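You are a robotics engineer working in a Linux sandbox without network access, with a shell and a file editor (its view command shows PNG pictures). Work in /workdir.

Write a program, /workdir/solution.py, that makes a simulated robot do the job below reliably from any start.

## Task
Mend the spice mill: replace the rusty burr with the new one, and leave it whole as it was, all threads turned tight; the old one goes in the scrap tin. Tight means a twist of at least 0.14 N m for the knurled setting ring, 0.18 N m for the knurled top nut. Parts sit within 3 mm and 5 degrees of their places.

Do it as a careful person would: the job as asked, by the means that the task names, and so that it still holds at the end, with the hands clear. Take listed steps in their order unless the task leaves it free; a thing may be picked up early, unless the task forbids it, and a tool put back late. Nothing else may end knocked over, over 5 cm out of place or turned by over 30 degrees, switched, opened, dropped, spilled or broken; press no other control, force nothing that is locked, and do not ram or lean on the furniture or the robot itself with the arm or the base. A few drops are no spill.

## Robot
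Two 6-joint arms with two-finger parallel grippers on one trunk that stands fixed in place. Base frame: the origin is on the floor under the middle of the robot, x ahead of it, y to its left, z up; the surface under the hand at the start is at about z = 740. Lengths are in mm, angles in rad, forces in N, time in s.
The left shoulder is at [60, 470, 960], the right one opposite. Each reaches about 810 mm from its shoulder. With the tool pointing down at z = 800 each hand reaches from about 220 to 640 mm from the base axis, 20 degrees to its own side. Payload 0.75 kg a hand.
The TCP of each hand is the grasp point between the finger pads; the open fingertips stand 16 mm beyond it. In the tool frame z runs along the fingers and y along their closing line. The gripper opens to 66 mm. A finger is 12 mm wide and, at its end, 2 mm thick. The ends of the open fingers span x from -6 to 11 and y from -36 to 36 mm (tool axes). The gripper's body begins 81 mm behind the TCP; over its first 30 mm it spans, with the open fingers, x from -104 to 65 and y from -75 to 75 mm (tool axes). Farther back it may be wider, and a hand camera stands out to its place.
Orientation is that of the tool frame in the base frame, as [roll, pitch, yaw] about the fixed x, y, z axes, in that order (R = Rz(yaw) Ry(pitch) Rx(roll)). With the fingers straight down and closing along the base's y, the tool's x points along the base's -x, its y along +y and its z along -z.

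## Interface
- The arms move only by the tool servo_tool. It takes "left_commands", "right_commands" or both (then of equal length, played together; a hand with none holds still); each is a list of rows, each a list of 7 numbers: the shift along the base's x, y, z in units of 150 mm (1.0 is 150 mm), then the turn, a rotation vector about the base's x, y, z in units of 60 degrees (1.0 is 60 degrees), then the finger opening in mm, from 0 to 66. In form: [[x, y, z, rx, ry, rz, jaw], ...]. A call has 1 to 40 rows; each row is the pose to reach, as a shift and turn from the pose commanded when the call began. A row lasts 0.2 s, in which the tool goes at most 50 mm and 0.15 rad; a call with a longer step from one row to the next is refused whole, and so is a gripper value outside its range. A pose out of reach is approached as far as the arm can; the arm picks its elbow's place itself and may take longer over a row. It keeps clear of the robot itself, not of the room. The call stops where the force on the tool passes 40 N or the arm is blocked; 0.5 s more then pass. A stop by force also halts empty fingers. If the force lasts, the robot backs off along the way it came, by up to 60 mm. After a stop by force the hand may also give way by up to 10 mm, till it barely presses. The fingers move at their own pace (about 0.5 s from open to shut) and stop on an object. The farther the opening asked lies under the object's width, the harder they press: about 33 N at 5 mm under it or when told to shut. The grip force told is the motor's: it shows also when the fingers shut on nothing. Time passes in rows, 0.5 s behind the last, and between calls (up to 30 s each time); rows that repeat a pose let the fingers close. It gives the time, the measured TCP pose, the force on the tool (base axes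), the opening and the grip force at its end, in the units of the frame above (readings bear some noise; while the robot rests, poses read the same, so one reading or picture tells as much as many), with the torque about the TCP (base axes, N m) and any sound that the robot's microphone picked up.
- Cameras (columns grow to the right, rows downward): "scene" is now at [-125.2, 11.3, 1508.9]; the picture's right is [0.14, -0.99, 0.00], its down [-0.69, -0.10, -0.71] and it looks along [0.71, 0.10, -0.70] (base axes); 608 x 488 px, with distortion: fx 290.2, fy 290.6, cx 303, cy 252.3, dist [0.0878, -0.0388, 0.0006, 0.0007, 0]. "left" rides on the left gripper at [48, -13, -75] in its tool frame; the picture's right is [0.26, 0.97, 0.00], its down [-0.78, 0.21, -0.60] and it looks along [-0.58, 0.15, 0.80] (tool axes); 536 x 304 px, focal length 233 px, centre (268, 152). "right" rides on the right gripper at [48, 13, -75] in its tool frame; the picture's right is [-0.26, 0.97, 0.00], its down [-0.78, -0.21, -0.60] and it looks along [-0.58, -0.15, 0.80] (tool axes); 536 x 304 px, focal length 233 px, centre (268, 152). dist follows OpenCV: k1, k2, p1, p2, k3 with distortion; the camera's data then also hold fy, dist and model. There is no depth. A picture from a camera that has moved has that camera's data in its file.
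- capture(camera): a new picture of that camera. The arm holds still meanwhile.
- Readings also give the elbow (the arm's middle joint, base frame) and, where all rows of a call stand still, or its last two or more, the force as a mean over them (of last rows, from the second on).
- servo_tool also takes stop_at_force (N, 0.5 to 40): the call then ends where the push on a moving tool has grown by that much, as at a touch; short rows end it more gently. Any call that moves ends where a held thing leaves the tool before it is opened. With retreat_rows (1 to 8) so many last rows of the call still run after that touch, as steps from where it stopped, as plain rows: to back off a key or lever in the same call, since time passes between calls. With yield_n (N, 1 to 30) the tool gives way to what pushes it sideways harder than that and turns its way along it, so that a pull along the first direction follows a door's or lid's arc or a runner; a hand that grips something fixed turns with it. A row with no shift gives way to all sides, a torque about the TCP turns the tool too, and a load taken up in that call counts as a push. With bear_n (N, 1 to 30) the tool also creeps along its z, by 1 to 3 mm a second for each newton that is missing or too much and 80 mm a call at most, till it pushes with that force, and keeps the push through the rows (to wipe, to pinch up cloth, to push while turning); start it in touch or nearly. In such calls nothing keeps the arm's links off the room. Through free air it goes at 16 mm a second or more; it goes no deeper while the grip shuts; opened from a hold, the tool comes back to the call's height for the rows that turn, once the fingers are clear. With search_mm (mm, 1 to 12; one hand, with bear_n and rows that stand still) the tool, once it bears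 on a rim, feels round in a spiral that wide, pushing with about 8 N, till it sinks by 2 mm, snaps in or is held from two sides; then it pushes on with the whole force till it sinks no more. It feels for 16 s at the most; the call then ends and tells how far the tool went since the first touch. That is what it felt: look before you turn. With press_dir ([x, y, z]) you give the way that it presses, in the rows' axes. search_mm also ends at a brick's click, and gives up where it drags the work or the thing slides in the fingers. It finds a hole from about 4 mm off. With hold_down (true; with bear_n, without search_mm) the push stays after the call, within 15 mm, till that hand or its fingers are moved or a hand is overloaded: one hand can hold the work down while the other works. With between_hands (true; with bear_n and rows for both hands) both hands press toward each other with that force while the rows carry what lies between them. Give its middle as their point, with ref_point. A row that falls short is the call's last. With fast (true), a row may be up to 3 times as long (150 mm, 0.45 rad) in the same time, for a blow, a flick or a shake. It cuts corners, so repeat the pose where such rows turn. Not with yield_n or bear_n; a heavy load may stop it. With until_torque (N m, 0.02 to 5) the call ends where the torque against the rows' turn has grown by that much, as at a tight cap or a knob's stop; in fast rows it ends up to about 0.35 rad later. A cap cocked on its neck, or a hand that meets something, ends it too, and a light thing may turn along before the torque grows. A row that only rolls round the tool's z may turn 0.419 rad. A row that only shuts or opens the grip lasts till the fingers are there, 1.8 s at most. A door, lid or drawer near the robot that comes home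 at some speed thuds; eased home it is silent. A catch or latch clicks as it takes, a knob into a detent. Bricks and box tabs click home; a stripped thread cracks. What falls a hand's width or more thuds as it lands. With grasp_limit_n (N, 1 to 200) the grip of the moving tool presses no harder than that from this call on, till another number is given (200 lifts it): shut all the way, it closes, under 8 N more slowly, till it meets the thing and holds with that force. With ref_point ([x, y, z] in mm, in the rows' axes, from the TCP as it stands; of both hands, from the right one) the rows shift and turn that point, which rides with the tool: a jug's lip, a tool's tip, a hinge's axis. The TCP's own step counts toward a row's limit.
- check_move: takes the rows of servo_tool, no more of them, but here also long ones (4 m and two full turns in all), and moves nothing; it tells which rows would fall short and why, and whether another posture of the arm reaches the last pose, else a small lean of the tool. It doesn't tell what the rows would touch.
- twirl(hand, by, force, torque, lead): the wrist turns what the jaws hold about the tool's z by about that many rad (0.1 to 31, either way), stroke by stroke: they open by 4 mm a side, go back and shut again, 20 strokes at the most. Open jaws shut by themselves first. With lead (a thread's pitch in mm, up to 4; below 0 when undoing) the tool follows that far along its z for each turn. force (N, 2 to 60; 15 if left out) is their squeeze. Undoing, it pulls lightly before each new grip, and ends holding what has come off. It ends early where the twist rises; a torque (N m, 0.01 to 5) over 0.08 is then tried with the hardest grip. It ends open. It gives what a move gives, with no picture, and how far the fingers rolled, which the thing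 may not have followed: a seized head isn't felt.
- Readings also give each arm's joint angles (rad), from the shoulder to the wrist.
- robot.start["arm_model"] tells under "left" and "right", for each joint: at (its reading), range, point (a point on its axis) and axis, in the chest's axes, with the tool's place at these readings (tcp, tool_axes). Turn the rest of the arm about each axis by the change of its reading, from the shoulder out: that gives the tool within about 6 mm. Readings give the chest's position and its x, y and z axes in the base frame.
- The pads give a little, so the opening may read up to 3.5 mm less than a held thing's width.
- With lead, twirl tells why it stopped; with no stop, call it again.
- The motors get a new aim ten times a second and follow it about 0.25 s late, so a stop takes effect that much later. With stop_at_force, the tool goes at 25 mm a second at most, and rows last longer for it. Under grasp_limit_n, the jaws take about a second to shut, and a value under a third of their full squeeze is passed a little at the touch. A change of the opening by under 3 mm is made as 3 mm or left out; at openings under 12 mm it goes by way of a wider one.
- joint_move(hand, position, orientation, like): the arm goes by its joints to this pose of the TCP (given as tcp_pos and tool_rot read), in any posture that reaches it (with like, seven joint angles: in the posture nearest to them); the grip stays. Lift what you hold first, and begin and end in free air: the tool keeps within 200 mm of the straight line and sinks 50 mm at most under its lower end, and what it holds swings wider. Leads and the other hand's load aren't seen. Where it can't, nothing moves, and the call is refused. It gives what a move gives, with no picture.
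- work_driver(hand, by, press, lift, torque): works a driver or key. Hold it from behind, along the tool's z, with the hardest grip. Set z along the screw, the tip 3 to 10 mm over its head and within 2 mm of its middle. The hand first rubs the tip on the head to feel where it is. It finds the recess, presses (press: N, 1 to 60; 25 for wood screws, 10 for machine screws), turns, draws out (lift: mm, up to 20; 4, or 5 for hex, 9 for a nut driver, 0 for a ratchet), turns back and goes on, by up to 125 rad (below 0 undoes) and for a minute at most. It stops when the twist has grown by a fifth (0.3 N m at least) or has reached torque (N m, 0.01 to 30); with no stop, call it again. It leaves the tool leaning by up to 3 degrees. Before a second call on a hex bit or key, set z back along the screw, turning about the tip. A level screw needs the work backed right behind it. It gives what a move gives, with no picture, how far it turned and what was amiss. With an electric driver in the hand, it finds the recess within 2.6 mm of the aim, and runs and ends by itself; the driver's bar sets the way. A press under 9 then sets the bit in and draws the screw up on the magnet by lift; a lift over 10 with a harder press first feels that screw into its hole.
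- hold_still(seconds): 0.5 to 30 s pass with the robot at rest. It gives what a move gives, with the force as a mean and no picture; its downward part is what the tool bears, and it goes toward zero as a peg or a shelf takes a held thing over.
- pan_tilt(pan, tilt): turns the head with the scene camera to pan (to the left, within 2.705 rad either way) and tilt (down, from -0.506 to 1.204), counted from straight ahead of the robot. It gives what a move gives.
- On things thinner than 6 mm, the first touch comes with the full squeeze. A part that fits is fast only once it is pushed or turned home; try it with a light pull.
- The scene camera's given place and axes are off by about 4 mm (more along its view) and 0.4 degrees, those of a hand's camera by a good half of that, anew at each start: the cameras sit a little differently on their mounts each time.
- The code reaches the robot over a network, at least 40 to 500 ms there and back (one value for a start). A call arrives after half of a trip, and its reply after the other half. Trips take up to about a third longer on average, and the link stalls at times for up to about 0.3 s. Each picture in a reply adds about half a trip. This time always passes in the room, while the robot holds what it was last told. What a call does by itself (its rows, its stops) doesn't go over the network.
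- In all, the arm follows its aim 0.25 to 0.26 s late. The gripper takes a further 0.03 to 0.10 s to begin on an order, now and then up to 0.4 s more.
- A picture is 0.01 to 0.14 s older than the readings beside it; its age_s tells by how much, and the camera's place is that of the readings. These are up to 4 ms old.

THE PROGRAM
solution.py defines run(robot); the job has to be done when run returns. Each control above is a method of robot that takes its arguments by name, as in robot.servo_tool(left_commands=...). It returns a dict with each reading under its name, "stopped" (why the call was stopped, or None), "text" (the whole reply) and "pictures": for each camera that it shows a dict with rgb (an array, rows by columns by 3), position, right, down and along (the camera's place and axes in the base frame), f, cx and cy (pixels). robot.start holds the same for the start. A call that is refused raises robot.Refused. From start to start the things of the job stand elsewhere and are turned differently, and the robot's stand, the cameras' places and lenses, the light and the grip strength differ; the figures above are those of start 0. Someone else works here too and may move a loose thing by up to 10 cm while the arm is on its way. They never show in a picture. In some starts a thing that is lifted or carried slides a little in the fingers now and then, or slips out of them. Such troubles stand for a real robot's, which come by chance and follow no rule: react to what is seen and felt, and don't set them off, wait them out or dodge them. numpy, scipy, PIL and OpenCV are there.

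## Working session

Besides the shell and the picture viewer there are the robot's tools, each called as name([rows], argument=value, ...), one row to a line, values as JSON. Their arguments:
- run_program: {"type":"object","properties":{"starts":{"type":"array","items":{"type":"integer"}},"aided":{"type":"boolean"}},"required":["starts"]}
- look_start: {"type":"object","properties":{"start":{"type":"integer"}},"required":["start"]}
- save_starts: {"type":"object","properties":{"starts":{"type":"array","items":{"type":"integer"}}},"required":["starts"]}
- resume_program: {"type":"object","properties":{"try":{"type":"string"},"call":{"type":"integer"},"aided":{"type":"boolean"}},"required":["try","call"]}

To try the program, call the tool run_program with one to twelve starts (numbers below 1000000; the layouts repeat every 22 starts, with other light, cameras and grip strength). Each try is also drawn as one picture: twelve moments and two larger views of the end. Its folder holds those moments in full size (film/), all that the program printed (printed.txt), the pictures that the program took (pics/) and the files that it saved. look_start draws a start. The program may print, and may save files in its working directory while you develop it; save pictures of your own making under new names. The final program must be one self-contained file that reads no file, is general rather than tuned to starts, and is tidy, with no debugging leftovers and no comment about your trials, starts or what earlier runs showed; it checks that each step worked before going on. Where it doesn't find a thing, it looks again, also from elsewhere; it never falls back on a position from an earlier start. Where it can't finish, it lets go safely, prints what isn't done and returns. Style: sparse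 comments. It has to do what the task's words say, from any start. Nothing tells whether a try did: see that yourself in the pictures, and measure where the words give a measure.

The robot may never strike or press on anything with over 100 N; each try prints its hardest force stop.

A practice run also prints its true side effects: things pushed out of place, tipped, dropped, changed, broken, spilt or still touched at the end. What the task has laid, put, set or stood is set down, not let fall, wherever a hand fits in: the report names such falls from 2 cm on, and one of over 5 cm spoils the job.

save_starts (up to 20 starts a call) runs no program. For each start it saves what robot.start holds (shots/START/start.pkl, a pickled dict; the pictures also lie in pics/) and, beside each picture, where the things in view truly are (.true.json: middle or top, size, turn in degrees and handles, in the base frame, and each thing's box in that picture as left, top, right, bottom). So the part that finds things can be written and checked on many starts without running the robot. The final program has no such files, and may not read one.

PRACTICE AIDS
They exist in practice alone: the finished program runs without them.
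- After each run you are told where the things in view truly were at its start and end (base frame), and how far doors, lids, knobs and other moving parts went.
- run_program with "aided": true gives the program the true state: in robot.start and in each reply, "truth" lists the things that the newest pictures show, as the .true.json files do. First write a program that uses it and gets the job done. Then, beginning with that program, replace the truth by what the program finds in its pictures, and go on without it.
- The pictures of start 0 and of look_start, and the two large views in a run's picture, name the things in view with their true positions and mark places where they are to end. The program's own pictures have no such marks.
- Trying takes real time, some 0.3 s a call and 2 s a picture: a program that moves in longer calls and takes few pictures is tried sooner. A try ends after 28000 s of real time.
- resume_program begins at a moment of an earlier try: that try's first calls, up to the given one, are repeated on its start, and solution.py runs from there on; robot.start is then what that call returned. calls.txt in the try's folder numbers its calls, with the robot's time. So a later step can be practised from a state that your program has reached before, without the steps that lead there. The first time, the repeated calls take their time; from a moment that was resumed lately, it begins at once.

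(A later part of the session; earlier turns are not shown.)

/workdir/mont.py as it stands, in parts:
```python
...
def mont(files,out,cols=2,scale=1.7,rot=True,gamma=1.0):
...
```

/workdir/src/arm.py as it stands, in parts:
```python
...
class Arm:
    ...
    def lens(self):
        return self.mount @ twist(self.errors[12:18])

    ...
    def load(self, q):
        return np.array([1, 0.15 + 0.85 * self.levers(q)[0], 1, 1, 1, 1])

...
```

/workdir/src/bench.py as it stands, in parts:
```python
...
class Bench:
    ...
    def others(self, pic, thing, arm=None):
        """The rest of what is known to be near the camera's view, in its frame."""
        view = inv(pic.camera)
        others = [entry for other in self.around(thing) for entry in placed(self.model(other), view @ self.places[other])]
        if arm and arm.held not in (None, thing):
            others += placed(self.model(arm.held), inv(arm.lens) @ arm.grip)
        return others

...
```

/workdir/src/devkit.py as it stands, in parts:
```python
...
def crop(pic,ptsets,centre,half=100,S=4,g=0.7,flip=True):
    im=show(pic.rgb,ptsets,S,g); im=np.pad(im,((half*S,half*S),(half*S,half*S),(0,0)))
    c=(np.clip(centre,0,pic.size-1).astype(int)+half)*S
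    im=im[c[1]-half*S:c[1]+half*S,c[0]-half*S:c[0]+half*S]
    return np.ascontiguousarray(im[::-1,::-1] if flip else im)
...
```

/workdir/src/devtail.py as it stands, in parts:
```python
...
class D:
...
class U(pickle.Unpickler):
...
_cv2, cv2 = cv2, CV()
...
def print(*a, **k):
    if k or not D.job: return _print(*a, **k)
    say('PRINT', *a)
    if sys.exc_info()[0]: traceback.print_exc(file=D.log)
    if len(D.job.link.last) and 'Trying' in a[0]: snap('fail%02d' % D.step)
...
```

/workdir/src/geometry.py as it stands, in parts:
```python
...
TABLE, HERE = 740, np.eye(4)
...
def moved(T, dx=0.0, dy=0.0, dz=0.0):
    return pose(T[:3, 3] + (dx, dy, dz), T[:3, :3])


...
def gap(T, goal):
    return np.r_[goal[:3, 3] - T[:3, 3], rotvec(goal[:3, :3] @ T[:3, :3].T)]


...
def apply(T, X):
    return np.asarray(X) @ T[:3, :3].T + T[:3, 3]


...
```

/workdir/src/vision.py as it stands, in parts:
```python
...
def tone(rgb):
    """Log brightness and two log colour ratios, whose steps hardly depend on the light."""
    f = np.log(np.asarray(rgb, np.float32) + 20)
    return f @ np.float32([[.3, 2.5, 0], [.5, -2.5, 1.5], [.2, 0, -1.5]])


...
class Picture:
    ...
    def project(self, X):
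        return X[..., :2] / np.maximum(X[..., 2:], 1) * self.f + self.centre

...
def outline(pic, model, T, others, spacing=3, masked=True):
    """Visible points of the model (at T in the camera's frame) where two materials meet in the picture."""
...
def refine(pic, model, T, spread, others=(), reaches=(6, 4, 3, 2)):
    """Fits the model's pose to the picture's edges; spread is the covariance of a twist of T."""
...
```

```bash
cd /workdir && grep LAB runs/058_start75/out.txt | cut -d' ' -f4- | cut -c1-100
```

```text
knob j6 -1.22 Tz -0.03 [-2.  2. -0.] mill -96.0 rel h 0 r 150 c -6 n -99
knob 0.04 j6 -1.19 Tz -0.19 [ 5. -2. -0.] mill -96.0 rel h 0 r 152 c -5 n -97
knob 0.08 j6 -1.15 Tz -0.28 [ 5. -2.  1.] mill -96.0 rel h 0 r 154 c -3 n -96
knob 0.12 j6 -1.10 Tz -0.23 [ 5. -1.  0.] mill -96.0 rel h 0 r 156 c 0 n -93
knob 0.16 j6 -1.07 Tz -0.24 [ 4. -2. -0.] mill -96.0 rel h 0 r 158 c 2 n -92
knob 0.08 j6 -1.13 Tz 0.08 [-5.  3.  1.] mill -96.0 rel h 0 r 155 c -1 n -94
knob 0.00 j6 -1.21 Tz 0.06 [-5.  3. -0.] mill -96.0 rel h 0 r 151 c -5 n -98
open j6 -1.22 Tz 0.00 [-1.  0. -1.] mill -96.0 rel h 0 r 151 c -5 n -98
nut j6 -1.00 Tz 0.02 [ 2. -2.  9.] mill -96.0 rel h 0 r 151 c -5 n -98
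undo j6 -0.91 Tz -0.09 [ 1. -0.  6.] mill -96.0 rel h 0 r 151 c -5 n -98
undo j6 -0.80 Tz -0.21 [ 2. -1.  8.] mill -96.0 rel h 0 r 151 c -5 n -96
undo j6 -0.69 Tz -0.20 [ 2. -0.  8.] mill -96.0 rel h 0 r 151 c -5 n -90
undo j6 -0.58 Tz -0.24 [ 0. -1.  7.] mill -96.0 rel h 0 r 151 c -5 n -84
undo j6 -0.47 Tz -0.23 [ 1. -1.  9.] mill -96.0 rel h 0 r 151 c -5 n -78
undo j6 -0.36 Tz -0.22 [-0. -0.  6.] mill -96.0 rel h 0 r 151 c -5 n -71
undo j6 -0.24 Tz -0.14 [0. 1. 6.] mill -96.0 rel h 0 r 151 c -4 n -63
undo j6 -0.14 Tz -0.15 [-0. -0.  6.] mill -96.0 rel h 0 r 151 c -4 n -57
undo j6 -0.03 Tz -0.10 [-1.  2.  6.] mill -96.0 rel h 0 r 151 c -4 n -51
undo j6 0.08 Tz -0.10 [-0.  0.  6.] mill -96.0 rel h 0 r 151 c -4 n -45
undo j6 0.19 Tz -0.07 [-0.  1.  6.] mill -96.0 rel h 0 r 151 c -4 n -39
undo j6 0.30 Tz -0.09 [-0. -0.  5.] mill -96.0 rel h 0 r 151 c -4 n -32
tighten j6 0.22 Tz 0.07 [-1. -2.  7.] mill -96.0 rel h 0 r 151 c -4 n -37
tighten j6 0.10 Tz 0.04 [ 2. -1. 10.] mill -96.0 rel h 0 r 151 c -4 n -44
tighten j6 -0.01 Tz 0.08 [-1.  0.  4.] mill -96.0 rel h 0 r 151 c -5 n -50
tighten j6 -0.11 Tz 0.10 [-1.  1.  4.] mill -96.0 rel h 0 r 151 c -5 n -56
tighten j6 -0.22 Tz 0.17 [-1.  0.  7.] mill -96.0 rel h 0 r 151 c -5 n -62
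tighten j6 -0.33 Tz 0.15 [ 0. -2.  8.] mill -96.0 rel h 0 r 151 c -5 n -68
tighten j6 -0.43 Tz 0.19 [ 0. -1.  7.] mill -97.0 rel h 0 r 151 c -5 n -72
tighten j6 -0.55 Tz 0.24 [-1. -1. 11.] mill -97.0 rel h 0 r 151 c -5 n -78
tighten j6 -0.66 Tz 0.22 [ 1. -1. 10.] mill -97.0 rel h 0 r 151 c -5 n -84
tighten j6 -0.76 Tz 0.29 [-0.  0.  5.] mill -97.0 rel h 0 r 151 c -5 n -90
tighten j6 -0.88 Tz 0.29 [ 0. -0.  6.] mill -97.0 rel h 0 r 151 c -5 n -96
tighten j6 -0.99 Tz 0.28 [1. 0. 5.] mill -97.0 rel h 1 r 151 c -5 n -102
tighten j6 -1.09 Tz 0.32 [ 2. -2.  9.] mill -97.0 rel h 0 r 151 c -5 n -108
tighten j6 -1.21 Tz 0.37 [ 0. -1.  8.] mill -97.0 rel h 0 r 151 c -5 n -114
tighten j6 -1.32 Tz 0.39 [ 2. -1.  9.] mill -97.0 rel h 0 r 151 c -5 n -120
tighten j6 -1.43 Tz 0.30 [ 1. -0.  6.] mill -97.0 rel h 1 r 151 c -6 n -124
tighten j6 -1.54 Tz 0.32 [1. 0. 8.] mill -97.0 rel h 1 r 151 c -6 n -124
tighten j6 -1.66 Tz 0.15 [3. 0. 5.] mill -97.0 rel h 1 r 151 c -6 n -124
undo j6 -1.56 Tz -0.12 [1. 2. 5.] mill -97.0 rel h 1 r 151 c -6 n -124
undo j6 -1.46 Tz -0.25 [1. 3. 7.] mill -97.0 rel h 1 r 151 c -6 n -124
undo j6 -1.35 Tz -0.24 [-0.  3.  6.] mill -97.0 rel h 1 r 151 c -6 n -123
undo j6 -1.23 Tz -0.05 [-1.  4. 10.] mill -97.0 rel h 1 r 151 c -6 n -124
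undo j6 -1.13 Tz -0.10 [-6.  8.  7.] mill -97.0 rel h 1 r 151 c -6 n -123
```

```bash
cd /workdir && python - <<'E'
import re,glob
L=open('runs/058_start75/log.txt').read().split('\n')
prev=None
for l in L:
    m=re.match(r'(\d+) \S+ (servo|hold_).*Tz (\S+) o (\S+)',l)
    if m:
        if m[2]=='servo': prev=m[3]
        else: hold=m[3]; o=m[4]
    if 'LAB' in l and ('undo' in l or 'tighten' in l): print(l.split()[4][:4],l.split()[-1],prev,hold,o,end=' | ')
print()
for r in sorted(glob.glob('runs/05[15]_*')):
    try: L=open(r+'/log.txt').read().split('\n')
    except: continue
    seq=[]
    for l in L:
        m=re.match(r'(\d+) \S+ servo l (\d+) .*Tz (\S+) o (\S+)',l)
        if m: seq=seq+[m[3][1:] if m[3][0]=='0' else m[3]] if m[2]=='1' else []
        if 'tighten top nut' in l: print(r[5:],l.split()[-1],re.findall(r'\(([\d.]{3,5})',l),' '.join(seq))
E
```

```text
undo -98 -0.12 -0.09 24.5 | undo -96 -0.26 -0.21 24.1 | undo -90 -0.25 -0.2 24.1 | undo -84 -0.27 -0.24 24.1 | undo -78 -0.24 -0.23 24.1 | undo -71 -0.23 -0.22 24.1 | undo -63 -0.15 -0.14 24.1 | undo -57 -0.15 -0.15 24.1 | undo -51 -0.08 -0.1 24.1 | undo -45 -0.07 -0.1 24.1 | undo -39 -0.06 -0.07 24.1 | undo -32 -0.05 -0.09 24.1 | tigh -37 0.07 0.07 24.1 | tigh -44 0.08 0.04 24.1 | tigh -50 0.12 0.08 24.1 | tigh -56 0.14 0.1 24.1 | tigh -62 0.18 0.17 24.1 | tigh -68 0.17 0.15 24.1 | tigh -72 0.18 0.19 24.1 | tigh -78 0.26 0.24 24.1 | tigh -84 0.25 0.22 24.1 | tigh -90 0.28 0.29 24.5 | tigh -96 0.34 0.29 24.5 | tigh -102 0.36 0.28 24.5 | tigh -108 0.4 0.32 24.5 | tigh -114 0.4 0.37 24.5 | tigh -120 0.47 0.39 24.5 | tigh -124 0.36 0.3 24.5 | tigh -124 0.34 0.32 24.8 | tigh -124 0.16 0.15 24.1 | undo -124 -0.13 -0.12 23.8 | undo -124 -0.27 -0.25 23.4 | undo -123 -0.28 -0.24 22.8 | undo -124 0.02 -0.05 21.7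 | undo -123 -0.13 -0.1 20.6 | 
051_start54 0.242 ['0.043'] .09 .17 .19 .21 .29 .28
051_start54 0.260 ['0.07'] .16 .24 .24 .27 .32 .34
051_start54 0.205 ['0.07'] .19 .21 .26 .28 .27
051_start54 0.275 ['0.07'] .27 .33 .33 .36
051_start57 0.285 ['0.045'] .22 .25 .3 .31 .35
051_start57 0.280 ['0.07'] .18 .22 .26 .32 .34 .36
051_start66 0.274 ['0.065'] .13 .21 .29 .34 .34
051_start66 0.210 ['0.07'] .2 .21 .24 .23 .32
051_start66 0.270 ['0.07'] .25 .33 .35
051_start67 0.240 ['0.08'] .19 .26 .27 .17 .25 .32 .32
051_start67 0.245 ['0.07'] .15 .21 .25 .27 .33 .3
051_start67 0.305 ['0.07'] .28 .31 .35 .4
051_start68 0.289 ['0.046'] .28 .34 .33
051_start68 0.265 ['0.07'] .15 .18 .27 .28 .33 .33 .34
051_start68 0.240 ['0.07'] .19 .26 .23 .32 .3
051_start69 0.257 ['0.073'] .17 .19 .23 .29 .33 .33
051_start71 0.275 ['0.08'] .25 .33 .36 .35
051_start72 0.273 ['0.052'] .2 .24 .31 .3 .34
051_start72 0.270 ['0.07'] .24 .25 .33 .32 .35
051_start73 0.277 ['0.083'] .33 .35 .37
051_start73 0.240 ['0.07'] .23 .2 .26 .32 .3
051_start74 0.311 ['0.064'] .28 .3 .3 .32 .43
051_start75 0.313 ['0.076'] .24 .29 .3 .34 .44
051_start75 0.255 ['0.07'] .2 .22 .24 .31 .34
055_start80 0.265 ['0.04'] .18 .17 .22 .27 .34
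055_start80 0.235 ['0.07'] .19 .18 .14 .22 .27 .27 .34
055_start81 0.235 ['0.049'] .2 .23 .22 .25 .32
055_start81 0.265 ['0.07'] .19 .23 .3 .34 .33
055_start87 0.281 ['0.064'] .16 .26 .31 .38
```

```bash
cd /workdir/runs && grep -h -o "Trying to.*" 04[4-9]_*/out.txt 051_*/out.txt 053_*/printed.txt 056_*/printed.txt | sort | uniq -c | sort -rn | head -30; for r in 049_* 051_* 055_start8[017]; do echo -n "$r: "; awk '/== step 15/{f=1} /== step 16/{f=0} f' $r/out.txt | grep -E "blocked at|feel|slid down|loose|grip top nut" | sed -E 's/#[0-9]+ [0-9]+s //; s/grip top nut shift/G/; s/turn.*now//; s/yaw.*TRUE#[0-9]+/T/; s/ foot/ z/; s/ yaw.*//; s/slid down top nut height error/err/; s/ F \[.*//; s/  */ /g' | tr '\n' ';' | cut -c1-260; echo; done
```

```text
     16 Trying to put the rusty burr in the scrap tin: the hand cannot get at the rusty burr.
      8 Trying to take off the hopper: there is no room for the hopper.
      7 Trying to take off the setting ring: the setting ring is not to be seen.
      7 Trying to fit the top nut: the hand cannot get at the top nut.
      4 Trying to fit the top nut: the top nut left the fingers.
      3 Trying to put the rusty burr in the scrap tin: the rusty burr left the fingers.
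      3 Trying to put the rusty burr in the scrap tin: the robot refused a call (it found no way there; nothing moved).
      3 Trying to fit the top nut: the top nut does not catch its thread.
      3 Trying to fit the crank: the crank left the fingers.
      3 Trying to fetch the new burr: the new burr left the fingers.
      2 Trying to take off the top nut: the top nut left the fingers.
      2 Trying to take off the rusty burr: the rusty burr left the fingers.
      2 Trying to fit the setting ring: the setting ring left the fingers.
      2 Trying to fit the new burr: the new burr left the fingers.
      2 Trying to fit the new burr: the left arm was stopped (stopped in row 9 (left hand): the force on the tool passed its limit at 51 N (the readings are from after the stop); the commanded pose is now the measured one).
      1 Trying to take off the setting ring: the setting ring left the fingers.
      1 Trying to take off the crank: the crank left the fingers.
      1 Trying to put the rusty burr in the scrap tin: the left arm was stopped (stopped in row 4 (left hand): the force on the tool passed its limit at 49 N (the readings are from after the stop); the commanded pose is now the measured one).
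      1 Trying to put the rusty burr in the scrap tin: the left arm was stopped (stopped in row 4 (left hand): the force on the tool passed its limit at 40 N (the readings are from after the stop); the commanded pose is now the measured one).
      1 Trying to fit the setting ring: the setting ring does not go down the spindle.
      1 Trying to fit the new burr: the left arm was stopped (stopped in row 9 (left hand): the force on the tool passed its limit at 52 N (the readings are from after the stop); the commanded pose is now the measured one).
      1 Trying to fit the crank: the crank does not go down the spindle.
049_start54: G [0.45 0.24 0.14] [442.8 129.8 940.4] T [445.0, 129.0] z 941.0;err -1.0;loose False;

049_start55: G [-0.9 -0.19 0.05] [463.8 132.9 943.8] T [453.0, 124.0] z 944.0;err -0.8;loose False;

049_start56: G [-0.21 -0.19 0.23] [406.5 60.3 942.7] T [412.0, 59.0] z 943.0;blocked at 170.5;feel True height 166.1;err -1.4;loose False;

049_start57: 
049_start58: G [0.82 0.15 0.21] [466.6 67.5 941.0] T [454.0, 65.0] z 941.0;err -1.1;loose False;

049_start59: G [-1.39 0.04 -0.57] [497.8 126.0 942.9] T [493.0, 125.0] z 943.0;err -0.6;loose False;

049_start60: G [0.75 0.07 0.44] [395.9 14.9 940.9] T [399.0, 11.0] z 941.0;blocked at 171.0;feel True height 166.3;err -1.0;loose False;

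049_start61: G [-0.03 0.33 -0.34] [471.6 192.2 943.1] T [479.0, 192.0] z 943.0;err -0.8;loose False;

049_start62: G [0.68 0.19 0.02] [518.1 239.5 941.1] T [512.0, 239.0] z 942.0;blocked at 170.8;feel True height 166.2;err -1.4;loose False;

049_start63: G [ 2.95 0.19 -0.06] [489.3 165.5 943.0] T [480.0, 157.0] z 943.0;blocked at 170.8;feel True height 166.3;err -1.0;loose False;

049_start64: G [ 1.88 0.1 -0.46] [462.5 72.6 941.2] T [460.0, 75.0] z 940.0;err -0.3;loose False;

049_start65: G [-2.01 -0.03 3.37] [459.4 74.9 936.5] T [461.0, 79.0] z 939.0;err -3.7;loose False;

051_start54: G [ 0.06 0.24 -0.15] [445.7 131.2 946.1] T [451.0, 132.0] z 945.0;err -1.2;loose False;

051_start57: G [-0.37 -0.08 0.06] [479.7 167.6 940.4] T [483.0, 169.0] z 941.0;err -1.5;loose False;

051_start66: G [-0.65 0.1 -0.23] [510.8 245.8 942.5] T [512.0, 242.0] z 942.0;err -0.2;loose False;

051_start67: G [ 1.03 0.1 -0.81] [460.1 102.0 944.8] T [450.0, 103.0] z 944.0;blocked at 171.1;feel True height 166.6;err -0.9;loose False;

051_start68: G [-0.07 0.12 -0.13] [548.5 221.7 942.3] T [545.0, 229.0] z 942.0;blocked at 170.9;feel True height 166.5;err -1.1;loose False;

051_start69: G [ 1.88 0.15 -0.61] [459.0 100.6 942.8] T [448.0, 99.0] z 942.0;blocked at 171.3;feel False height 171.5;err 3.7;loose True;blocked at 171.2;feel True height 166.7;loose False;

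051_start70: 
051_start71: G [ 2.54 0.15 -0.34] [410.3 90.2 942.7] T [404.0, 83.0] z 942.0;blocked at 171.0;feel True height 166.5;err -0.9;loose False;

051_start72: G [-1.31 -0.17 0.98] [488.7 176.7 938.4] T [499.0, 172.0] z 938.0;blocked at 170.1;feel True height 165.4;err -2.3;loose False;

051_start73: G [ 0.96 -0.08 0.63] [392.3 21.1 941.8] T [390.0, 25.0] z 941.0;blocked at 170.5;feel True height 166.4;err -1.2;loose False;

051_start74: G [-1.45 0.09 3.38] [520.2 169.9 938.5] T [522.0, 166.0] z 940.0;err -0.1;loose True;blocked at 167.3;feel False height 167.2;loose True;blocked at 167.1;feel False height 166.7;loose True;G [ 0.38 0.05 -0.5 ] [333.2 72.6 764.1] T [333.0, 68.0] z 766.0;G [-0.2

051_start75: G [-0.41 -0.16 0.12] [467.5 123.1 941.4] T [464.0, 117.0] z 941.0;blocked at 170.9;feel True height 166.5;err -1.1;loose False;

055_start80: G [ 0.74 -0.08 0.44] [455.7 64.7 942.7] T [451.0, 66.0] z 943.0;blocked at 170.6;feel True height 166.2;err -1.2;loose False;

055_start81: G [0.15 0.05 0.18] [493.4 124.2 942.5] T [496.0, 123.0] z 942.0;err -1.2;loose False;

055_start87: G [1.17 0.26 4.03] [451.5 74.6 937.1] T [456.0, 74.0] z 939.0;err -0.5;loose True;blocked at 162.5;feel False height 161.5;loose True;blocked at 167.5;feel False height 166.6;loose True;G [ 0.7 -0.13 0.8 ] [502.8 280.0 764.7] T [507.0, 280.0] z 765.0;G [ 3.15 
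```

```bash
cd /workdir/src && cat _q3.py | head -30; cat vision.py; for r in 051_start74 055_start87 049_start65; do awk '/== step 15/{f=1} f' ../runs/$r/out.txt | grep -E "grip top nut|held sight|located top" | cut -c1-200; done
```

```text
import sys,types
sys.path.insert(0,'/workdir/src')
from vf import load_pic
import build
ns=types.ModuleType('sol'); sys.modules['sol']=ns
exec(compile(build.source()+'\n\n'+open('/workdir/src/devtail.py').read(),'sol','exec'),ns.__dict__)
globals().update({k:v for k,v in ns.__dict__.items() if not k.startswith('__') and k!='print'})
def load_job(run,snap,scene):
    D.log=D.out=open('/dev/null','w')
    n,job=U(open(f'/workdir/runs/{run}/{snap}','rb')).load(); D.job=job
    pic=load_pic('/workdir/runs/'+run,scene); pic.__class__=Picture
    job.link.capture=lambda c:pic; job.link.call=lambda *a,**k:None
    return job
if __name__=='__main__':
    job=load_job('046_start36','snap_0536_fail08.pkl',526)
    thing=job.as_it_lies(OLD_BURR)
    for t,T in job.places.items(): print(nm(t),fmt(T))
    for arm in job.link.arms:
        takes=list(job.takes(arm,thing)); print(arm.side,len(takes),[(round(c,2),T[:3,2].round(2)) for c,T in takes])
        spots=job.free_spots(OLD_BURR,[arm,job.right],room_wanted=120)
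        print([(s[:2,3].round(),job.handy(job.right,OLD_BURR,s)) for s in spots])
from geometry import *

CELL, SPAN = 5, 560  # the work stays this near the robot's middle line
TABLE_POINTS = np.stack(np.meshgrid(np.arange(270.0, 800, CELL), np.arange(-400, SPAN, CELL), [TABLE]), -1)[:, :, 0]


def tone(rgb):
    """Log brightness and two log colour ratios, whose steps hardly depend on the light."""
    f = np.log(np.asarray(rgb, np.float32) + 20)
    return f @ np.float32([[.3, 2.5, 0], [.5, -2.5, 1.5], [.2, 0, -1.5]])


WOOD, GREEN, CREAM, BRASS, STEEL, BLACK, RUST, TAN, RED, SLATE, UNKNOWN = range(11)
TONES = tone([(115, 78, 58), (36, 54, 43), (165, 155, 135), (130, 100, 40), (150, 148, 143),
              (16, 15, 15), (68, 36, 28), (200, 160, 100), (160, 35, 32), (36, 35, 35), (0, 0, 0)]) * (0.85, 0.5, 0.55)


class Shape:
    """Turned profiles, as x offset and points (r, z, material from there on), and boxes."""

    def __init__(self, profiles=(), boxes=()):
        bands = [(*a[:2], *b[:2], x, a[2]) for x, points in profiles for a, b in zip(points, points[1:])]
        self.bands = np.array(bands, float).reshape(-1, 6)
        self.boxes = np.array(boxes, float).reshape(-1, 7)
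        self.corners = self.edges((0, 0, 1e4), 6)[0]

    def cast(self, eye, rays):
        depths, materials = [np.full((1, len(rays)), np.inf)], [[UNKNOWN]]
        with np.errstate(all='ignore'):
            r0, z0, r1, z1, x, m = self.bands.T[:, :, None]
            dr, dz, ox, oy = r1 - r0, z1 - z0, eye[0] - x, eye[1]
            u, v, w = rays.T
            k0, k1 = r0 * dz + dr * (eye[2] - z0), dr * w
            a = dz ** 2 * (u * u + v * v) - k1 ** 2
            b = dz ** 2 * (ox * u + oy * v) - k0 * k1
            c = dz ** 2 * (ox * ox + oy * oy) - k0 ** 2
            root = np.sqrt(np.where(dz == 0, 0, b * b - a * c))
            for t in ((-b - root) / a, (-b + root) / a):
                r, z = np.hypot(ox + t * u, oy + t * v) - r0, eye[2] + t * w - z0
                along, off = r * dr + z * dz, r * dz - z * dr
                hit = (along >= 0) & (along <= dr ** 2 + dz ** 2) & (abs(off) < 1e-3) & (t > 0)
                depths.append(np.where(hit, t, np.inf))
                materials.append(m[:, 0])
            lo = (self.boxes[:, None, 0:6:2] - eye) / rays
            hi = (self.boxes[:, None, 1:6:2] - eye) / rays
            near, far = np.minimum(lo, hi).max(2), np.maximum(lo, hi).min(2)
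            depths.append(np.where((near < far) & (near > 0), near, np.inf))
            materials.append(self.boxes[:, 6])
        depths = np.vstack(depths)
        return depths.min(0), np.concatenate(materials)[depths.argmin(0)].astype(int)

    def edges(self, eye, step):
        """Points and tangents of all creases, and of the silhouette as seen from eye."""
        points, tangents = [np.zeros((0, 3))], [np.zeros((0, 3))]

        def line(a, b):
            n = int(norm(b - a) / step + 0.6)
            points.append(a + (np.arange(n)[:, None] + 0.5) / max(n, 1) * (b - a))
            tangents.append(np.tile(unit(b - a), (n, 1)))

        for r, z, x in sorted({(r, z, b[4]) for b in self.bands for r, z in (b[:2], b[2:4]) if r > 0}):
            t = np.linspace(0, 2 * np.pi, int(2 * np.pi * r / step) + 4, endpoint=False)
            points.append(np.c_[x + r * np.cos(t), r * np.sin(t), z + 0 * t])
            tangents.append(np.c_[-np.sin(t), np.cos(t), 0 * t])
        for r0, z0, r1, z1, x, _ in self.bands[self.bands[:, 1] != self.bands[:, 3]]:
            c = (r0 + (r1 - r0) * (eye[2] - z0) / (z1 - z0)) / max(np.hypot(eye[0] - x, eye[1]), 1e-6)
            if abs(c) < 1:
                for t in np.arctan2(eye[1], eye[0] - x) + np.arccos(c) * np.array([-1, 1]):
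                    line(*(np.array([x + r * np.cos(t), r * np.sin(t), z]) for r, z in ((r0, z0), (r1, z1))))
        for box in self.boxes:
            corners = np.array([(x, y, z) for x in box[0:2] for y in box[2:4] for z in box[4:6]])
            for i, bit in np.ndindex(8, 3):
                if not i >> bit & 1:
                    line(corners[i], corners[i | 1 << bit])
        return np.vstack(points), np.vstack(tangents)


def placed(model, T):
    """A model is a list of shapes with their poses."""
    return [(shape, T @ at) for shape, at in model]


def corners_of(model):
    return np.vstack([apply(at, shape.corners) for shape, at in model])


def grid(reach, step):
    line = np.arange(-reach, reach + step / 2, step)
    return np.stack(np.meshgrid(line, line, [0], indexing='ij'), -1)[:, :, 0]


def disc(radius):
    return cv2.getStructuringElement(cv2.MORPH_ELLIPSE, (2 * int(radius) + 1,) * 2)


class Picture:
    def __init__(self, data):
        self.rgb, self.f, self.centre = data['rgb'], data['f'], np.array([data['cx'], data['cy']])
        self.size = np.array(self.rgb.shape[1::-1])
        self.camera = framed(data['position'], [data['right'], data['down'], data['along']])
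        self.hidden = np.zeros(self.rgb.shape[:2], np.uint8)
        if 'dist' in data:
            lens, ideal = (np.array([[self.f, 0, data['cx']], [0, fy, data['cy']], [0, 0, 1]])
                           for fy in (data.get('fy', self.f), self.f))
            self.rgb = cv2.undistort(self.rgb, lens, np.array(data['dist']), None, ideal)
        self.tones = tone(cv2.GaussianBlur(self.rgb.astype(np.float32), (0, 0), 0.7))

    def project(self, X):
        return X[..., :2] / np.maximum(X[..., 2:], 1) * self.f + self.centre

    def rays(self, uv):
        return unit(np.c_[(uv - self.centre) / self.f, np.ones(len(uv))])

    def sample(self, uv):
        return cv2.remap(self.tones, np.float32(uv), None, cv2.INTER_LINEAR, borderMode=cv2.BORDER_REPLICATE)

    def hull(self, X):
        """A mask of what lies within these points (camera's frame)."""
        uv = self.project(np.maximum(X, (-np.inf, -np.inf, 5)))
        return cv2.dilate(cv2.fillConvexPoly(0 * self.hidden, cv2.convexHull(np.int32(np.round(uv))), 1), disc(3))

    def hide(self, X):
        self.hidden |= self.hull(X)

    def clear(self, uv):
        ij = np.clip(np.round(uv), 0, self.size - 1).astype(int)
        return np.all((uv > 2) & (uv < self.size - 3), -1) & (self.hidden[ij[..., 1], ij[..., 0]] == 0)


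def cast(things, rays):
    depth, material = np.full(len(rays), np.inf), np.full(len(rays), WOOD)
    for shape, T in things:
        d, m = shape.cast(inv(T)[:3, 3], rays @ T[:3, :3])
        material = np.where(d < depth, m, material)
        depth = np.minimum(d, depth)
    return depth, material


def outline(pic, model, T, others, spacing=3, masked=True):
    """Visible points of the model (at T in the camera's frame) where two materials meet in the picture."""
    step = max(1.0, norm(apply(T, model[-1][1][:3, 3])) * spacing / pic.f)
    edges = [(at, *shape.edges(inv(T @ at)[:3, 3], step)) for shape, at in model]
    X = np.vstack([apply(at, points) for at, points, _ in edges])
    ahead = np.vstack([apply(at, points + 0.1 * tangents) for at, points, tangents in edges])
    uv = pic.project(apply(T, X))
    normal = unit(pic.project(apply(T, ahead)) - uv)[:, ::-1] * (1, -1)
    keep = (apply(T, X)[:, 2] > 20) & (pic.clear(uv) if masked else True)
    things = placed(model, T) + list(others)
    X, uv, normal = X[keep], uv[keep], normal[keep]
    (da, a), (db, b) = (cast(things, pic.rays(uv + side * normal)) for side in (-0.15, 0.15))
    keep = (a != b) & (a != UNKNOWN) & (b != UNKNOWN) & (np.minimum(da, db) > norm(apply(T, X), axis=1) - 5)
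    X, uv, normal, a, b = X[keep], uv[keep], normal[keep], a[keep], b[keep]
    far_a, far_b = (cast(things, pic.rays(uv + side * normal))[1] for side in (-1.5, 1.5))
    keep = (a == far_a) & (b == far_b) & (norm(TONES[b] - TONES[a], axis=1) > 0.25)
    return X[keep], uv[keep], normal[keep], TONES[b[keep]] - TONES[a[keep]]


def find_edges(pic, uv, normal, contrast, reach):
    """Offsets along the normals to the best steps of the expected kind, and which of them are real."""
    s = np.arange(-reach - 1.5, reach + 2, 0.5)
    probe = uv[:, None] + s[:, None] * normal[:, None]
    profile = np.einsum('nsc,nc->ns', pic.sample(probe), unit(contrast))
    slope = (profile[:, 4:] - profile[:, :-4]) / norm(contrast, axis=1)[:, None]
    s = s[2:-2]
    peak = (slope[:, 1:-1] >= slope[:, :-2]) & (slope[:, 1:-1] > slope[:, 2:]) & pic.clear(probe[:, 3:-3])
    score = np.where(peak, np.minimum(slope[:, 1:-1], 0.6), 0) * np.exp(-0.7 * (s[1:-1] / reach) ** 2)
    i, k = np.arange(len(uv)), score.argmax(1) + 1
    left, top, right = slope[i, k - 1], slope[i, k], slope[i, k + 1]
    shift = s[k] + 0.25 * (right - left) / np.maximum(2 * top - left - right, 1e-6)
    return shift, (score.max(1) > 0) & (top > 0.12)


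def likeness(step, contrast):
    """How well steps of tone match the expected ones, from about -0.3 to 1."""
    size = norm(contrast, axis=-1)
    along = (step * contrast).sum(-1) / size ** 2
    astray = norm(step - along[..., None] * contrast, axis=-1) / size
    return np.clip(2 * along - astray, -0.3, 1)


def evidence(pic, model, T, others):
    """How many points of the model's outline the picture bears out."""
    _, uv, normal, contrast = outline(pic, model, T, others)
    if not len(uv):
        return 0
    sides = pic.sample(uv[:, None] + np.array([[-1.2], [1.2]]) * normal[:, None])
    return likeness(sides[:, 1] - sides[:, 0], contrast).sum()


@dataclass
class Fit:
    pose: np.ndarray
    info: np.ndarray
    likeness: float
    score: float  # less than the likeness where much of the thing is out of sight


def refine(pic, model, T, spread, others=(), reaches=(6, 4, 3, 2)):
    """Fits the model's pose to the picture's edges; spread is the covariance of a twist of T."""
    x, prior = np.zeros(6), inv(spread)
    for reach in reaches:
        now = T @ twist(x)
        X, uv, normal, contrast = outline(pic, model, now, others)
        if len(X) < 10:
            return None
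        shift, real = find_edges(pic, uv, normal, contrast, reach)
        Y = apply(now, X)
        pull = np.c_[normal, -(normal * Y[:, :2]).sum(1) / Y[:, 2]] * pic.f / Y[:, 2:] @ now[:3, :3]
        J, step = np.c_[pull, np.cross(X, pull)], np.zeros(6)
        for scale in (reach, reach / 2, reach / 3, reach / 4):
            weight = real / (1 + ((shift - J @ step) / max(scale, 0.8)) ** 2) ** 2
            info = J.T @ (weight[:, None] * J)
            step = np.linalg.solve(info + prior, J.T @ (weight * shift) - prior @ x)
        x = untwist(twist(x) @ twist(step))
    sides = pic.sample(uv[:, None] + ((J @ step)[:, None] + (-1.5, 1.5))[..., None] * normal[:, None])
    alike = likeness(sides[:, 1] - sides[:, 0], contrast).mean()
    in_sight = pic.clear(pic.project(corners_of(placed(model, now)))).mean()
    return Fit(T @ twist(x), info, alike, alike * min(1, 0.3 + in_sight))


def support(pic, model, T, shifts, others, most):
    """For each shift of the model from T (base frame): the summed likeness of its outline, its points in sight, and all."""
    view = inv(pic.camera)
    X, _, normal, contrast = outline(pic, model, view @ T, others, masked=False)
    if len(X) < 10:
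        return np.zeros(len(shifts)), np.zeros(len(shifts)), 1
    some = np.linspace(0, len(X) - 1, min(len(X), most)).astype(int)
    uv = pic.project(apply(view, apply(T, X[some]) + shifts[:, None]))
    alike = likeness(pic.sample(uv + 1.8 * normal[some]) - pic.sample(uv - 1.8 * normal[some]), contrast[some])
    clear = pic.clear(uv)
    return (alike * clear).sum(1), clear.sum(1), len(some)


def scan(pic, model, T, radius, yaws=(0,), others=()):
    """The best few poses of the model within radius of T, shifted and turned on the table (base frame)."""
    distance = norm(T[:3, 3] - pic.camera[:3, 3])
    step, tile = 2.2 * distance / pic.f, min(0.4 * distance, 2 * radius)
    count = int(np.ceil(2 * radius / tile - 0.01))
    centres, shifts = (np.arange(count) - (count - 1) / 2) * tile, grid(tile / 2, step).reshape(-1, 3)
    found = []
    for cx, cy, yaw in product(centres, centres, yaws):
        centre = turned(moved(T, cx, cy), (0, 0, yaw), T[:3, 3] + (cx, cy, 0))
        total, in_sight, points = support(pic, model, centre, shifts, others, 150)
        scores = total / (in_sight + 0.25 * points)
        if in_sight.any():
            found.append((scores.max(), moved(centre, *shifts[scores.argmax()])))
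    return [T for _, T in sorted(found, key=lambda entry: -entry[0])[:3]]


def joint_scan(sights, model, T):
    """The model's pose near T that several pictures bear out best, after its surplus of evidence and its likeness."""
    shifts = grid(36, 1.8)
    maps = [support(pic, model, T, shifts.reshape(-1, 3), others, 300) for pic, others in sights]
    total, in_sight, points = map(np.array, zip(*maps))
    surplus = (total - 0.33 * in_sight).reshape(-1, *shifts.shape[:2])
    surplus = sum(cv2.dilate(each, np.ones((3, 3))) + 0.01 * each for each in surplus).ravel()
    best = surplus.argmax()
    seen = in_sight[:, best].sum()
    alike = (0.33 + surplus[best] / (seen + 40)) * min(1, 4 * seen / points.sum())
    return surplus[best], alike, moved(T, *shifts.reshape(-1, 3)[best])


def grain(pic, point):
    """How dark the darkest spot is within 8 mm of the point, and how striped the surface."""
    points = grid(9, 0.5)
    light, within = pic.sample(pic.project(apply(inv(pic.camera), points + point)))[..., 0], norm(points, axis=-1) < 8
    spots, stripes = cv2.morphologyEx(light, cv2.MORPH_BLACKHAT, disc(9)), abs(light - cv2.GaussianBlur(light, (0, 0), 2))
    return spots[within].max() + 0.01, np.median(stripes[within]) + 0.001


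def best_of(fits):
    return max(filter(None, fits), key=lambda fit: fit.score, default=None)


def best_fit(pic, model, T, spread, radius, swing, others=(), reaches=(6, 4, 3, 2)):
    """Searches within radius of T (base frame) and turned by up to swing; the turn is then searched again on the spot."""
    def yaws(step):
        return np.linspace(-swing, swing, 2 * int(swing / step + 0.6) + 1) * (swing > 0.4 * step)

    fit = best_of(refine(pic, model, inv(pic.camera) @ start, spread, others, reaches)
                  for start in scan(pic, model, T, radius, yaws(0.3), others))
    if fit and swing > 0.1:
        spot = fit.pose @ upright(0, 0, 0, yaw_of(T) - yaw_of(pic.camera @ fit.pose))
        other = best_of(refine(pic, model, spot @ upright(0, 0, 0, yaw), spread, others, (3,)) for yaw in yaws(0.08))
        fit = best_of((fit, other and refine(pic, model, other.pose, spread, others, reaches)))
    return fit


def bare_wood(pic):
    """A mask of what has the table's commonest tone."""
    uv = pic.project(apply(inv(pic.camera), TABLE_POINTS))
    odd = (pic.tones - np.median(pic.sample(uv)[pic.clear(uv)], 0)) * (0.35, 1, 1)
    return cv2.medianBlur(np.uint8(norm(odd, axis=-1) < 0.3), 3)


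def read_mask(pic, mask, points):
    return cv2.remap(mask, np.float32(pic.project(apply(inv(pic.camera), points))), None, cv2.INTER_NEAREST)


def bare_table(pic):
    """Points of the table in front of the robot, and how far each is from anything that is not bare wood."""
    bare = read_mask(pic, bare_wood(pic) & (pic.hidden == 0), TABLE_POINTS)
    return TABLE_POINTS.reshape(-1, 3), CELL * cv2.distanceTransform(bare, cv2.DIST_L2, 5).ravel()


def newcomers(pic, first, points):
    """Tells for each point whether something may lie there that did not in the first picture from the same view."""
    change = pic.tones - first.tones
    changed = np.uint8(norm(change - np.median(change, (0, 1)), axis=-1) > 0.25)
    return read_mask(pic, cv2.medianBlur(changed, 3) | bare_wood(first) | pic.hidden, points)


def patches(pic, material, radius, area, points, wanted):
    """The likeliest of the wanted points for a patch of this material, radius and area with bare wood round it."""
    near, wood = points.mean((0, 1)), bare_wood(pic)
    uv = pic.project(apply(inv(pic.camera), points))
    odd = np.float32((1 - read_mask(pic, wood, points)) * pic.clear(uv) * wanted)
    alike = likeness(pic.sample(uv) - np.median(pic.tones[wood > 0], 0), TONES[material] - TONES[WOOD]) > 0.3
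    size = radius / 3 + 1.5
    within, rim = np.float32(disc(size)), np.float32(disc(size + 6) - np.pad(disc(size + 2), 4))
    score = np.tanh(cv2.filter2D(odd * alike, -1, within) * 9 / area) - 1.5 * cv2.filter2D(odd, -1, rim / rim.sum())
    score = cv2.GaussianBlur(score, (0, 0), size / 3) - norm(points - near, axis=-1) / 2000
    score[abs(points[..., 1]) > SPAN] = 0
    for _ in range(3):
        best = np.unravel_index(score.argmax(), score.shape)
        if score[best] > 0.35:
            yield upright(*points[best])
        score[norm(points - points[best], axis=-1) < radius + 20] = 0
#618 1104s located top nut [326.2 233.4 740.0] yaw 118.1 tilt 0.0 TRUE#618 [325.0, 232.0] foot 740.0 yaw 93.0 tilt 0 
#626 1118s grip top nut shift [-1.45  0.09  3.38] turn [ 0.05  0.51 -0.  ] now [520.2 169.9 938.5] yaw -158.9 tilt 0.4 TRUE#626 [522.0, 166.0] foot 940.0 yaw 174.0 tilt 0
#626 1118s held sight mill like 0.56 [523.5 167.7 740.1] yaw -109.5 tilt 0.0
#658 1203s grip top nut shift [ 0.38  0.05 -0.5 ] turn [ 0.   -0.69  0.  ] now [333.2 72.6 764.1] yaw 178.8 tilt 0.4 TRUE#658 [333.0, 68.0] foot 766.0 yaw 151.0 tilt 1
#665 1215s located top nut [333.8 71.0 740.0] yaw 179.2 tilt 0.0 TRUE#665 [333.0, 68.0] foot 740.0 yaw 151.0 tilt 0 
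#674 1227s located top nut [335.6 70.4 740.0] yaw 179.2 tilt 0.0 TRUE#674 [333.0, 68.0] foot 740.0 yaw 151.0 tilt 0 
#683 1244s grip top nut shift [-0.25 -0.29  0.35] turn [-0.16  0.15 -0.  ] now [526.1 168.7 942.1] yaw -158.1 tilt 0.5 TRUE#683 [526.0, 165.0] foot 941.0 yaw 172.0 tilt 0
#683 1244s held sight mill like 0.57 [523.7 167.9 740.1] yaw -109.5 tilt 0.0
#1050 2076s located top nut [381.6 274.1 740.0] yaw -0.0 tilt 0.0 TRUE#1050 [387.0, 273.0] foot 740.0 yaw -144.0 tilt 0 
#1078 2121s located top nut [381.3 273.0 740.0] yaw -0.0 tilt 0.0 TRUE#1078 [387.0, 272.0] foot 740.0 yaw -121.0 tilt 0 
#1087 2137s grip top nut shift [1.17 0.26 4.03] turn [ 0.12 -0.06 -0.  ] now [451.5 74.6 937.1] yaw -13.9 tilt 0.5 TRUE#1087 [456.0, 74.0] foot 939.0 yaw -135.0 tilt 0
#1087 2137s held sight mill like 0.69 [451.5 75.7 740.1] yaw -121.2 tilt 0.0
#1120 2227s grip top nut shift [ 0.7  -0.13  0.8 ] turn [-0.13 -1.03 -0.  ] now [502.8 280.0 764.7] yaw 8.2 tilt 1.4 TRUE#1120 [507.0, 280.0] foot 765.0 yaw -123.0 tilt 1
#1127 2240s located top nut [500.9 280.6 740.0] yaw 8.3 tilt 0.0 TRUE#1127 [505.0, 281.0] foot 740.0 yaw -123.0 tilt 0 
#1137 2253s located top nut [499.7 280.4 740.0] yaw 8.3 tilt 0.0 TRUE#1137 [505.0, 281.0] foot 740.0 yaw -123.0 tilt 0 
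#1145 2266s grip top nut shift [ 3.15 -0.08  0.14] turn [-0.01  0.24  0.  ] now [449.7 70.0 943.5] yaw -14.1 tilt 0.4 TRUE#1145 [453.0, 73.0] foot 942.0 yaw -146.0 tilt 0
#1145 2266s held sight mill like 0.69 [451.4 75.3 740.1] yaw -121.2 tilt 0.0
#575 1026s located top nut [426.8 279.0 740.0] yaw -147.9 tilt 0.0 TRUE#575 [429.0, 285.0] foot 740.0 yaw -162.0 tilt 0 
#584 1040s grip top nut shift [-2.01 -0.03  3.37] turn [-0.    0.59 -0.  ] now [459.4 74.9 936.5] yaw -165.3 tilt 0.4 TRUE#584 [461.0, 79.0] foot 939.0 yaw -179.0 tilt 0
#584 1040s held sight mill like 0.70 [461.6 73.0 740.0] yaw -115.4 tilt 0.0
```

```bash
cd /workdir/src && cat > _g1.py <<'E'
from _q3 import *
from devkit import crop, grid as mont, label
import glob
D.log=D.out=open('/dev/null','w')
ims=[]
for run,n in [('051_start74',626),('055_start87',1087),('055_start87',1145),('049_start65',584),('051_start74',683),('051_start69',None)]:
    if n is None: continue
    _,job=U(open(f'/workdir/runs/{run}/snap_{n:04d}_grip.pkl','rb')).load(); D.job=job
    pic,arm=job.pic,job.left
    pic.tones=tone(cv2.GaussianBlur(pic.rgb.astype(np.float32),(0,0),0.7))
    part,before=arm.held,arm.grip; axes=block_diag(before[:3,:3],before[:3,:3])
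    spread=axes.T@np.diag([1,0.3,0.7,0.01,0.02,0.001])**2@axes
    print(run,n,'before',before[:3,3])
    fits=[]
    for dx,dz in ((0,0),(-3,0),(3,0),(0,4),(0,8)):
        fit=refine(pic,[(part.fitted,HERE)],inv(arm.lens)@moved(before,dx,0,dz),spread,job.others(pic,part,arm),(4,3,2))
        g=gap(before,arm.lens@fit.pose); print('  ',dx,dz,g[:3].round(1),'like %.2f'%fit.likeness,'score %.2f'%(fit.likeness-0.03*norm(g*(1,1,1,5,5,0))))
        fits.append(fit)
    for f in (fits[0],fits[3]):
        uv=outline(pic,[(part.fitted,HERE)],f.pose,job.others(pic,part,arm),2)[1]
        ims.append(crop(pic,[uv],pic.project(apply(inv(arm.lens)@before,(0,0,9))),48,4))
mont(ims,4)
E
python _g1.py
```

```text
051_start74 626 before [ 0.48  0.   16.18]
   0 0 [ 0.6 -0.3  0.6] like 0.40 score 0.38
   -3 0 [-2.5 -0.   0.2] like -0.05 score -0.13
   3 0 [ 2.2 -0.1 -0.2] like 0.34 score 0.28
   0 4 [-1.5  0.1  3.4] like 0.54 score 0.43
   0 8 [ 0.2 -0.1  8.2] like -0.03 score -0.28
055_start87 1087 before [-0.72  0.   16.55]
   0 0 [-0.4 -0.1  0.1] like 0.04 score 0.02
   -3 0 [-2.6 -0.   0.2] like -0.03 score -0.11
   3 0 [ 3.7 -0.   0.4] like 0.62 score 0.51
   0 4 [1.2 0.3 4. ] like 0.66 score 0.54
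   0 8 [-0.9  0.3  7.3] like 0.57 score 0.35
055_start87 1145 before [ 0.76  0.   16.3 ]
   0 0 [1.2 0.1 0.1] like -0.06 score -0.10
   -3 0 [-2.8  0.   0.1] like -0.08 score -0.17
   3 0 [ 3.1 -0.1  0.1] like 0.67 score 0.57
   0 4 [0.4 0.2 3.9] like 0.65 score 0.53
   0 8 [-0.5 -0.   7.9] like 0.15 score -0.09
049_start65 584 before [-1.09  0.   16.15]
   0 0 [ 0.3 -0.1  0.2] like 0.53 score 0.52
   -3 0 [-2.2  0.   0.3] like 0.09 score 0.02
   3 0 [ 2.  -0.1 -0.3] like 0.32 score 0.26
   0 4 [-2.  -0.   3.4] like 0.65 score 0.53
   0 8 [ 0.3 -0.   8.1] like -0.11 score -0.35
051_start74 683 before [ 0.12  0.   16.15]
   0 0 [-0.3 -0.3  0.3] like 0.44 score 0.42
   -3 0 [-2.5  0.   0.2] like -0.04 score -0.12
   3 0 [ 2.5 -0.  -0.2] like 0.10 score 0.03
   0 4 [-1.   0.2  3.3] like 0.16 score 0.06
   0 8 [-0.2  0.   7.9] like -0.07 score -0.31
```

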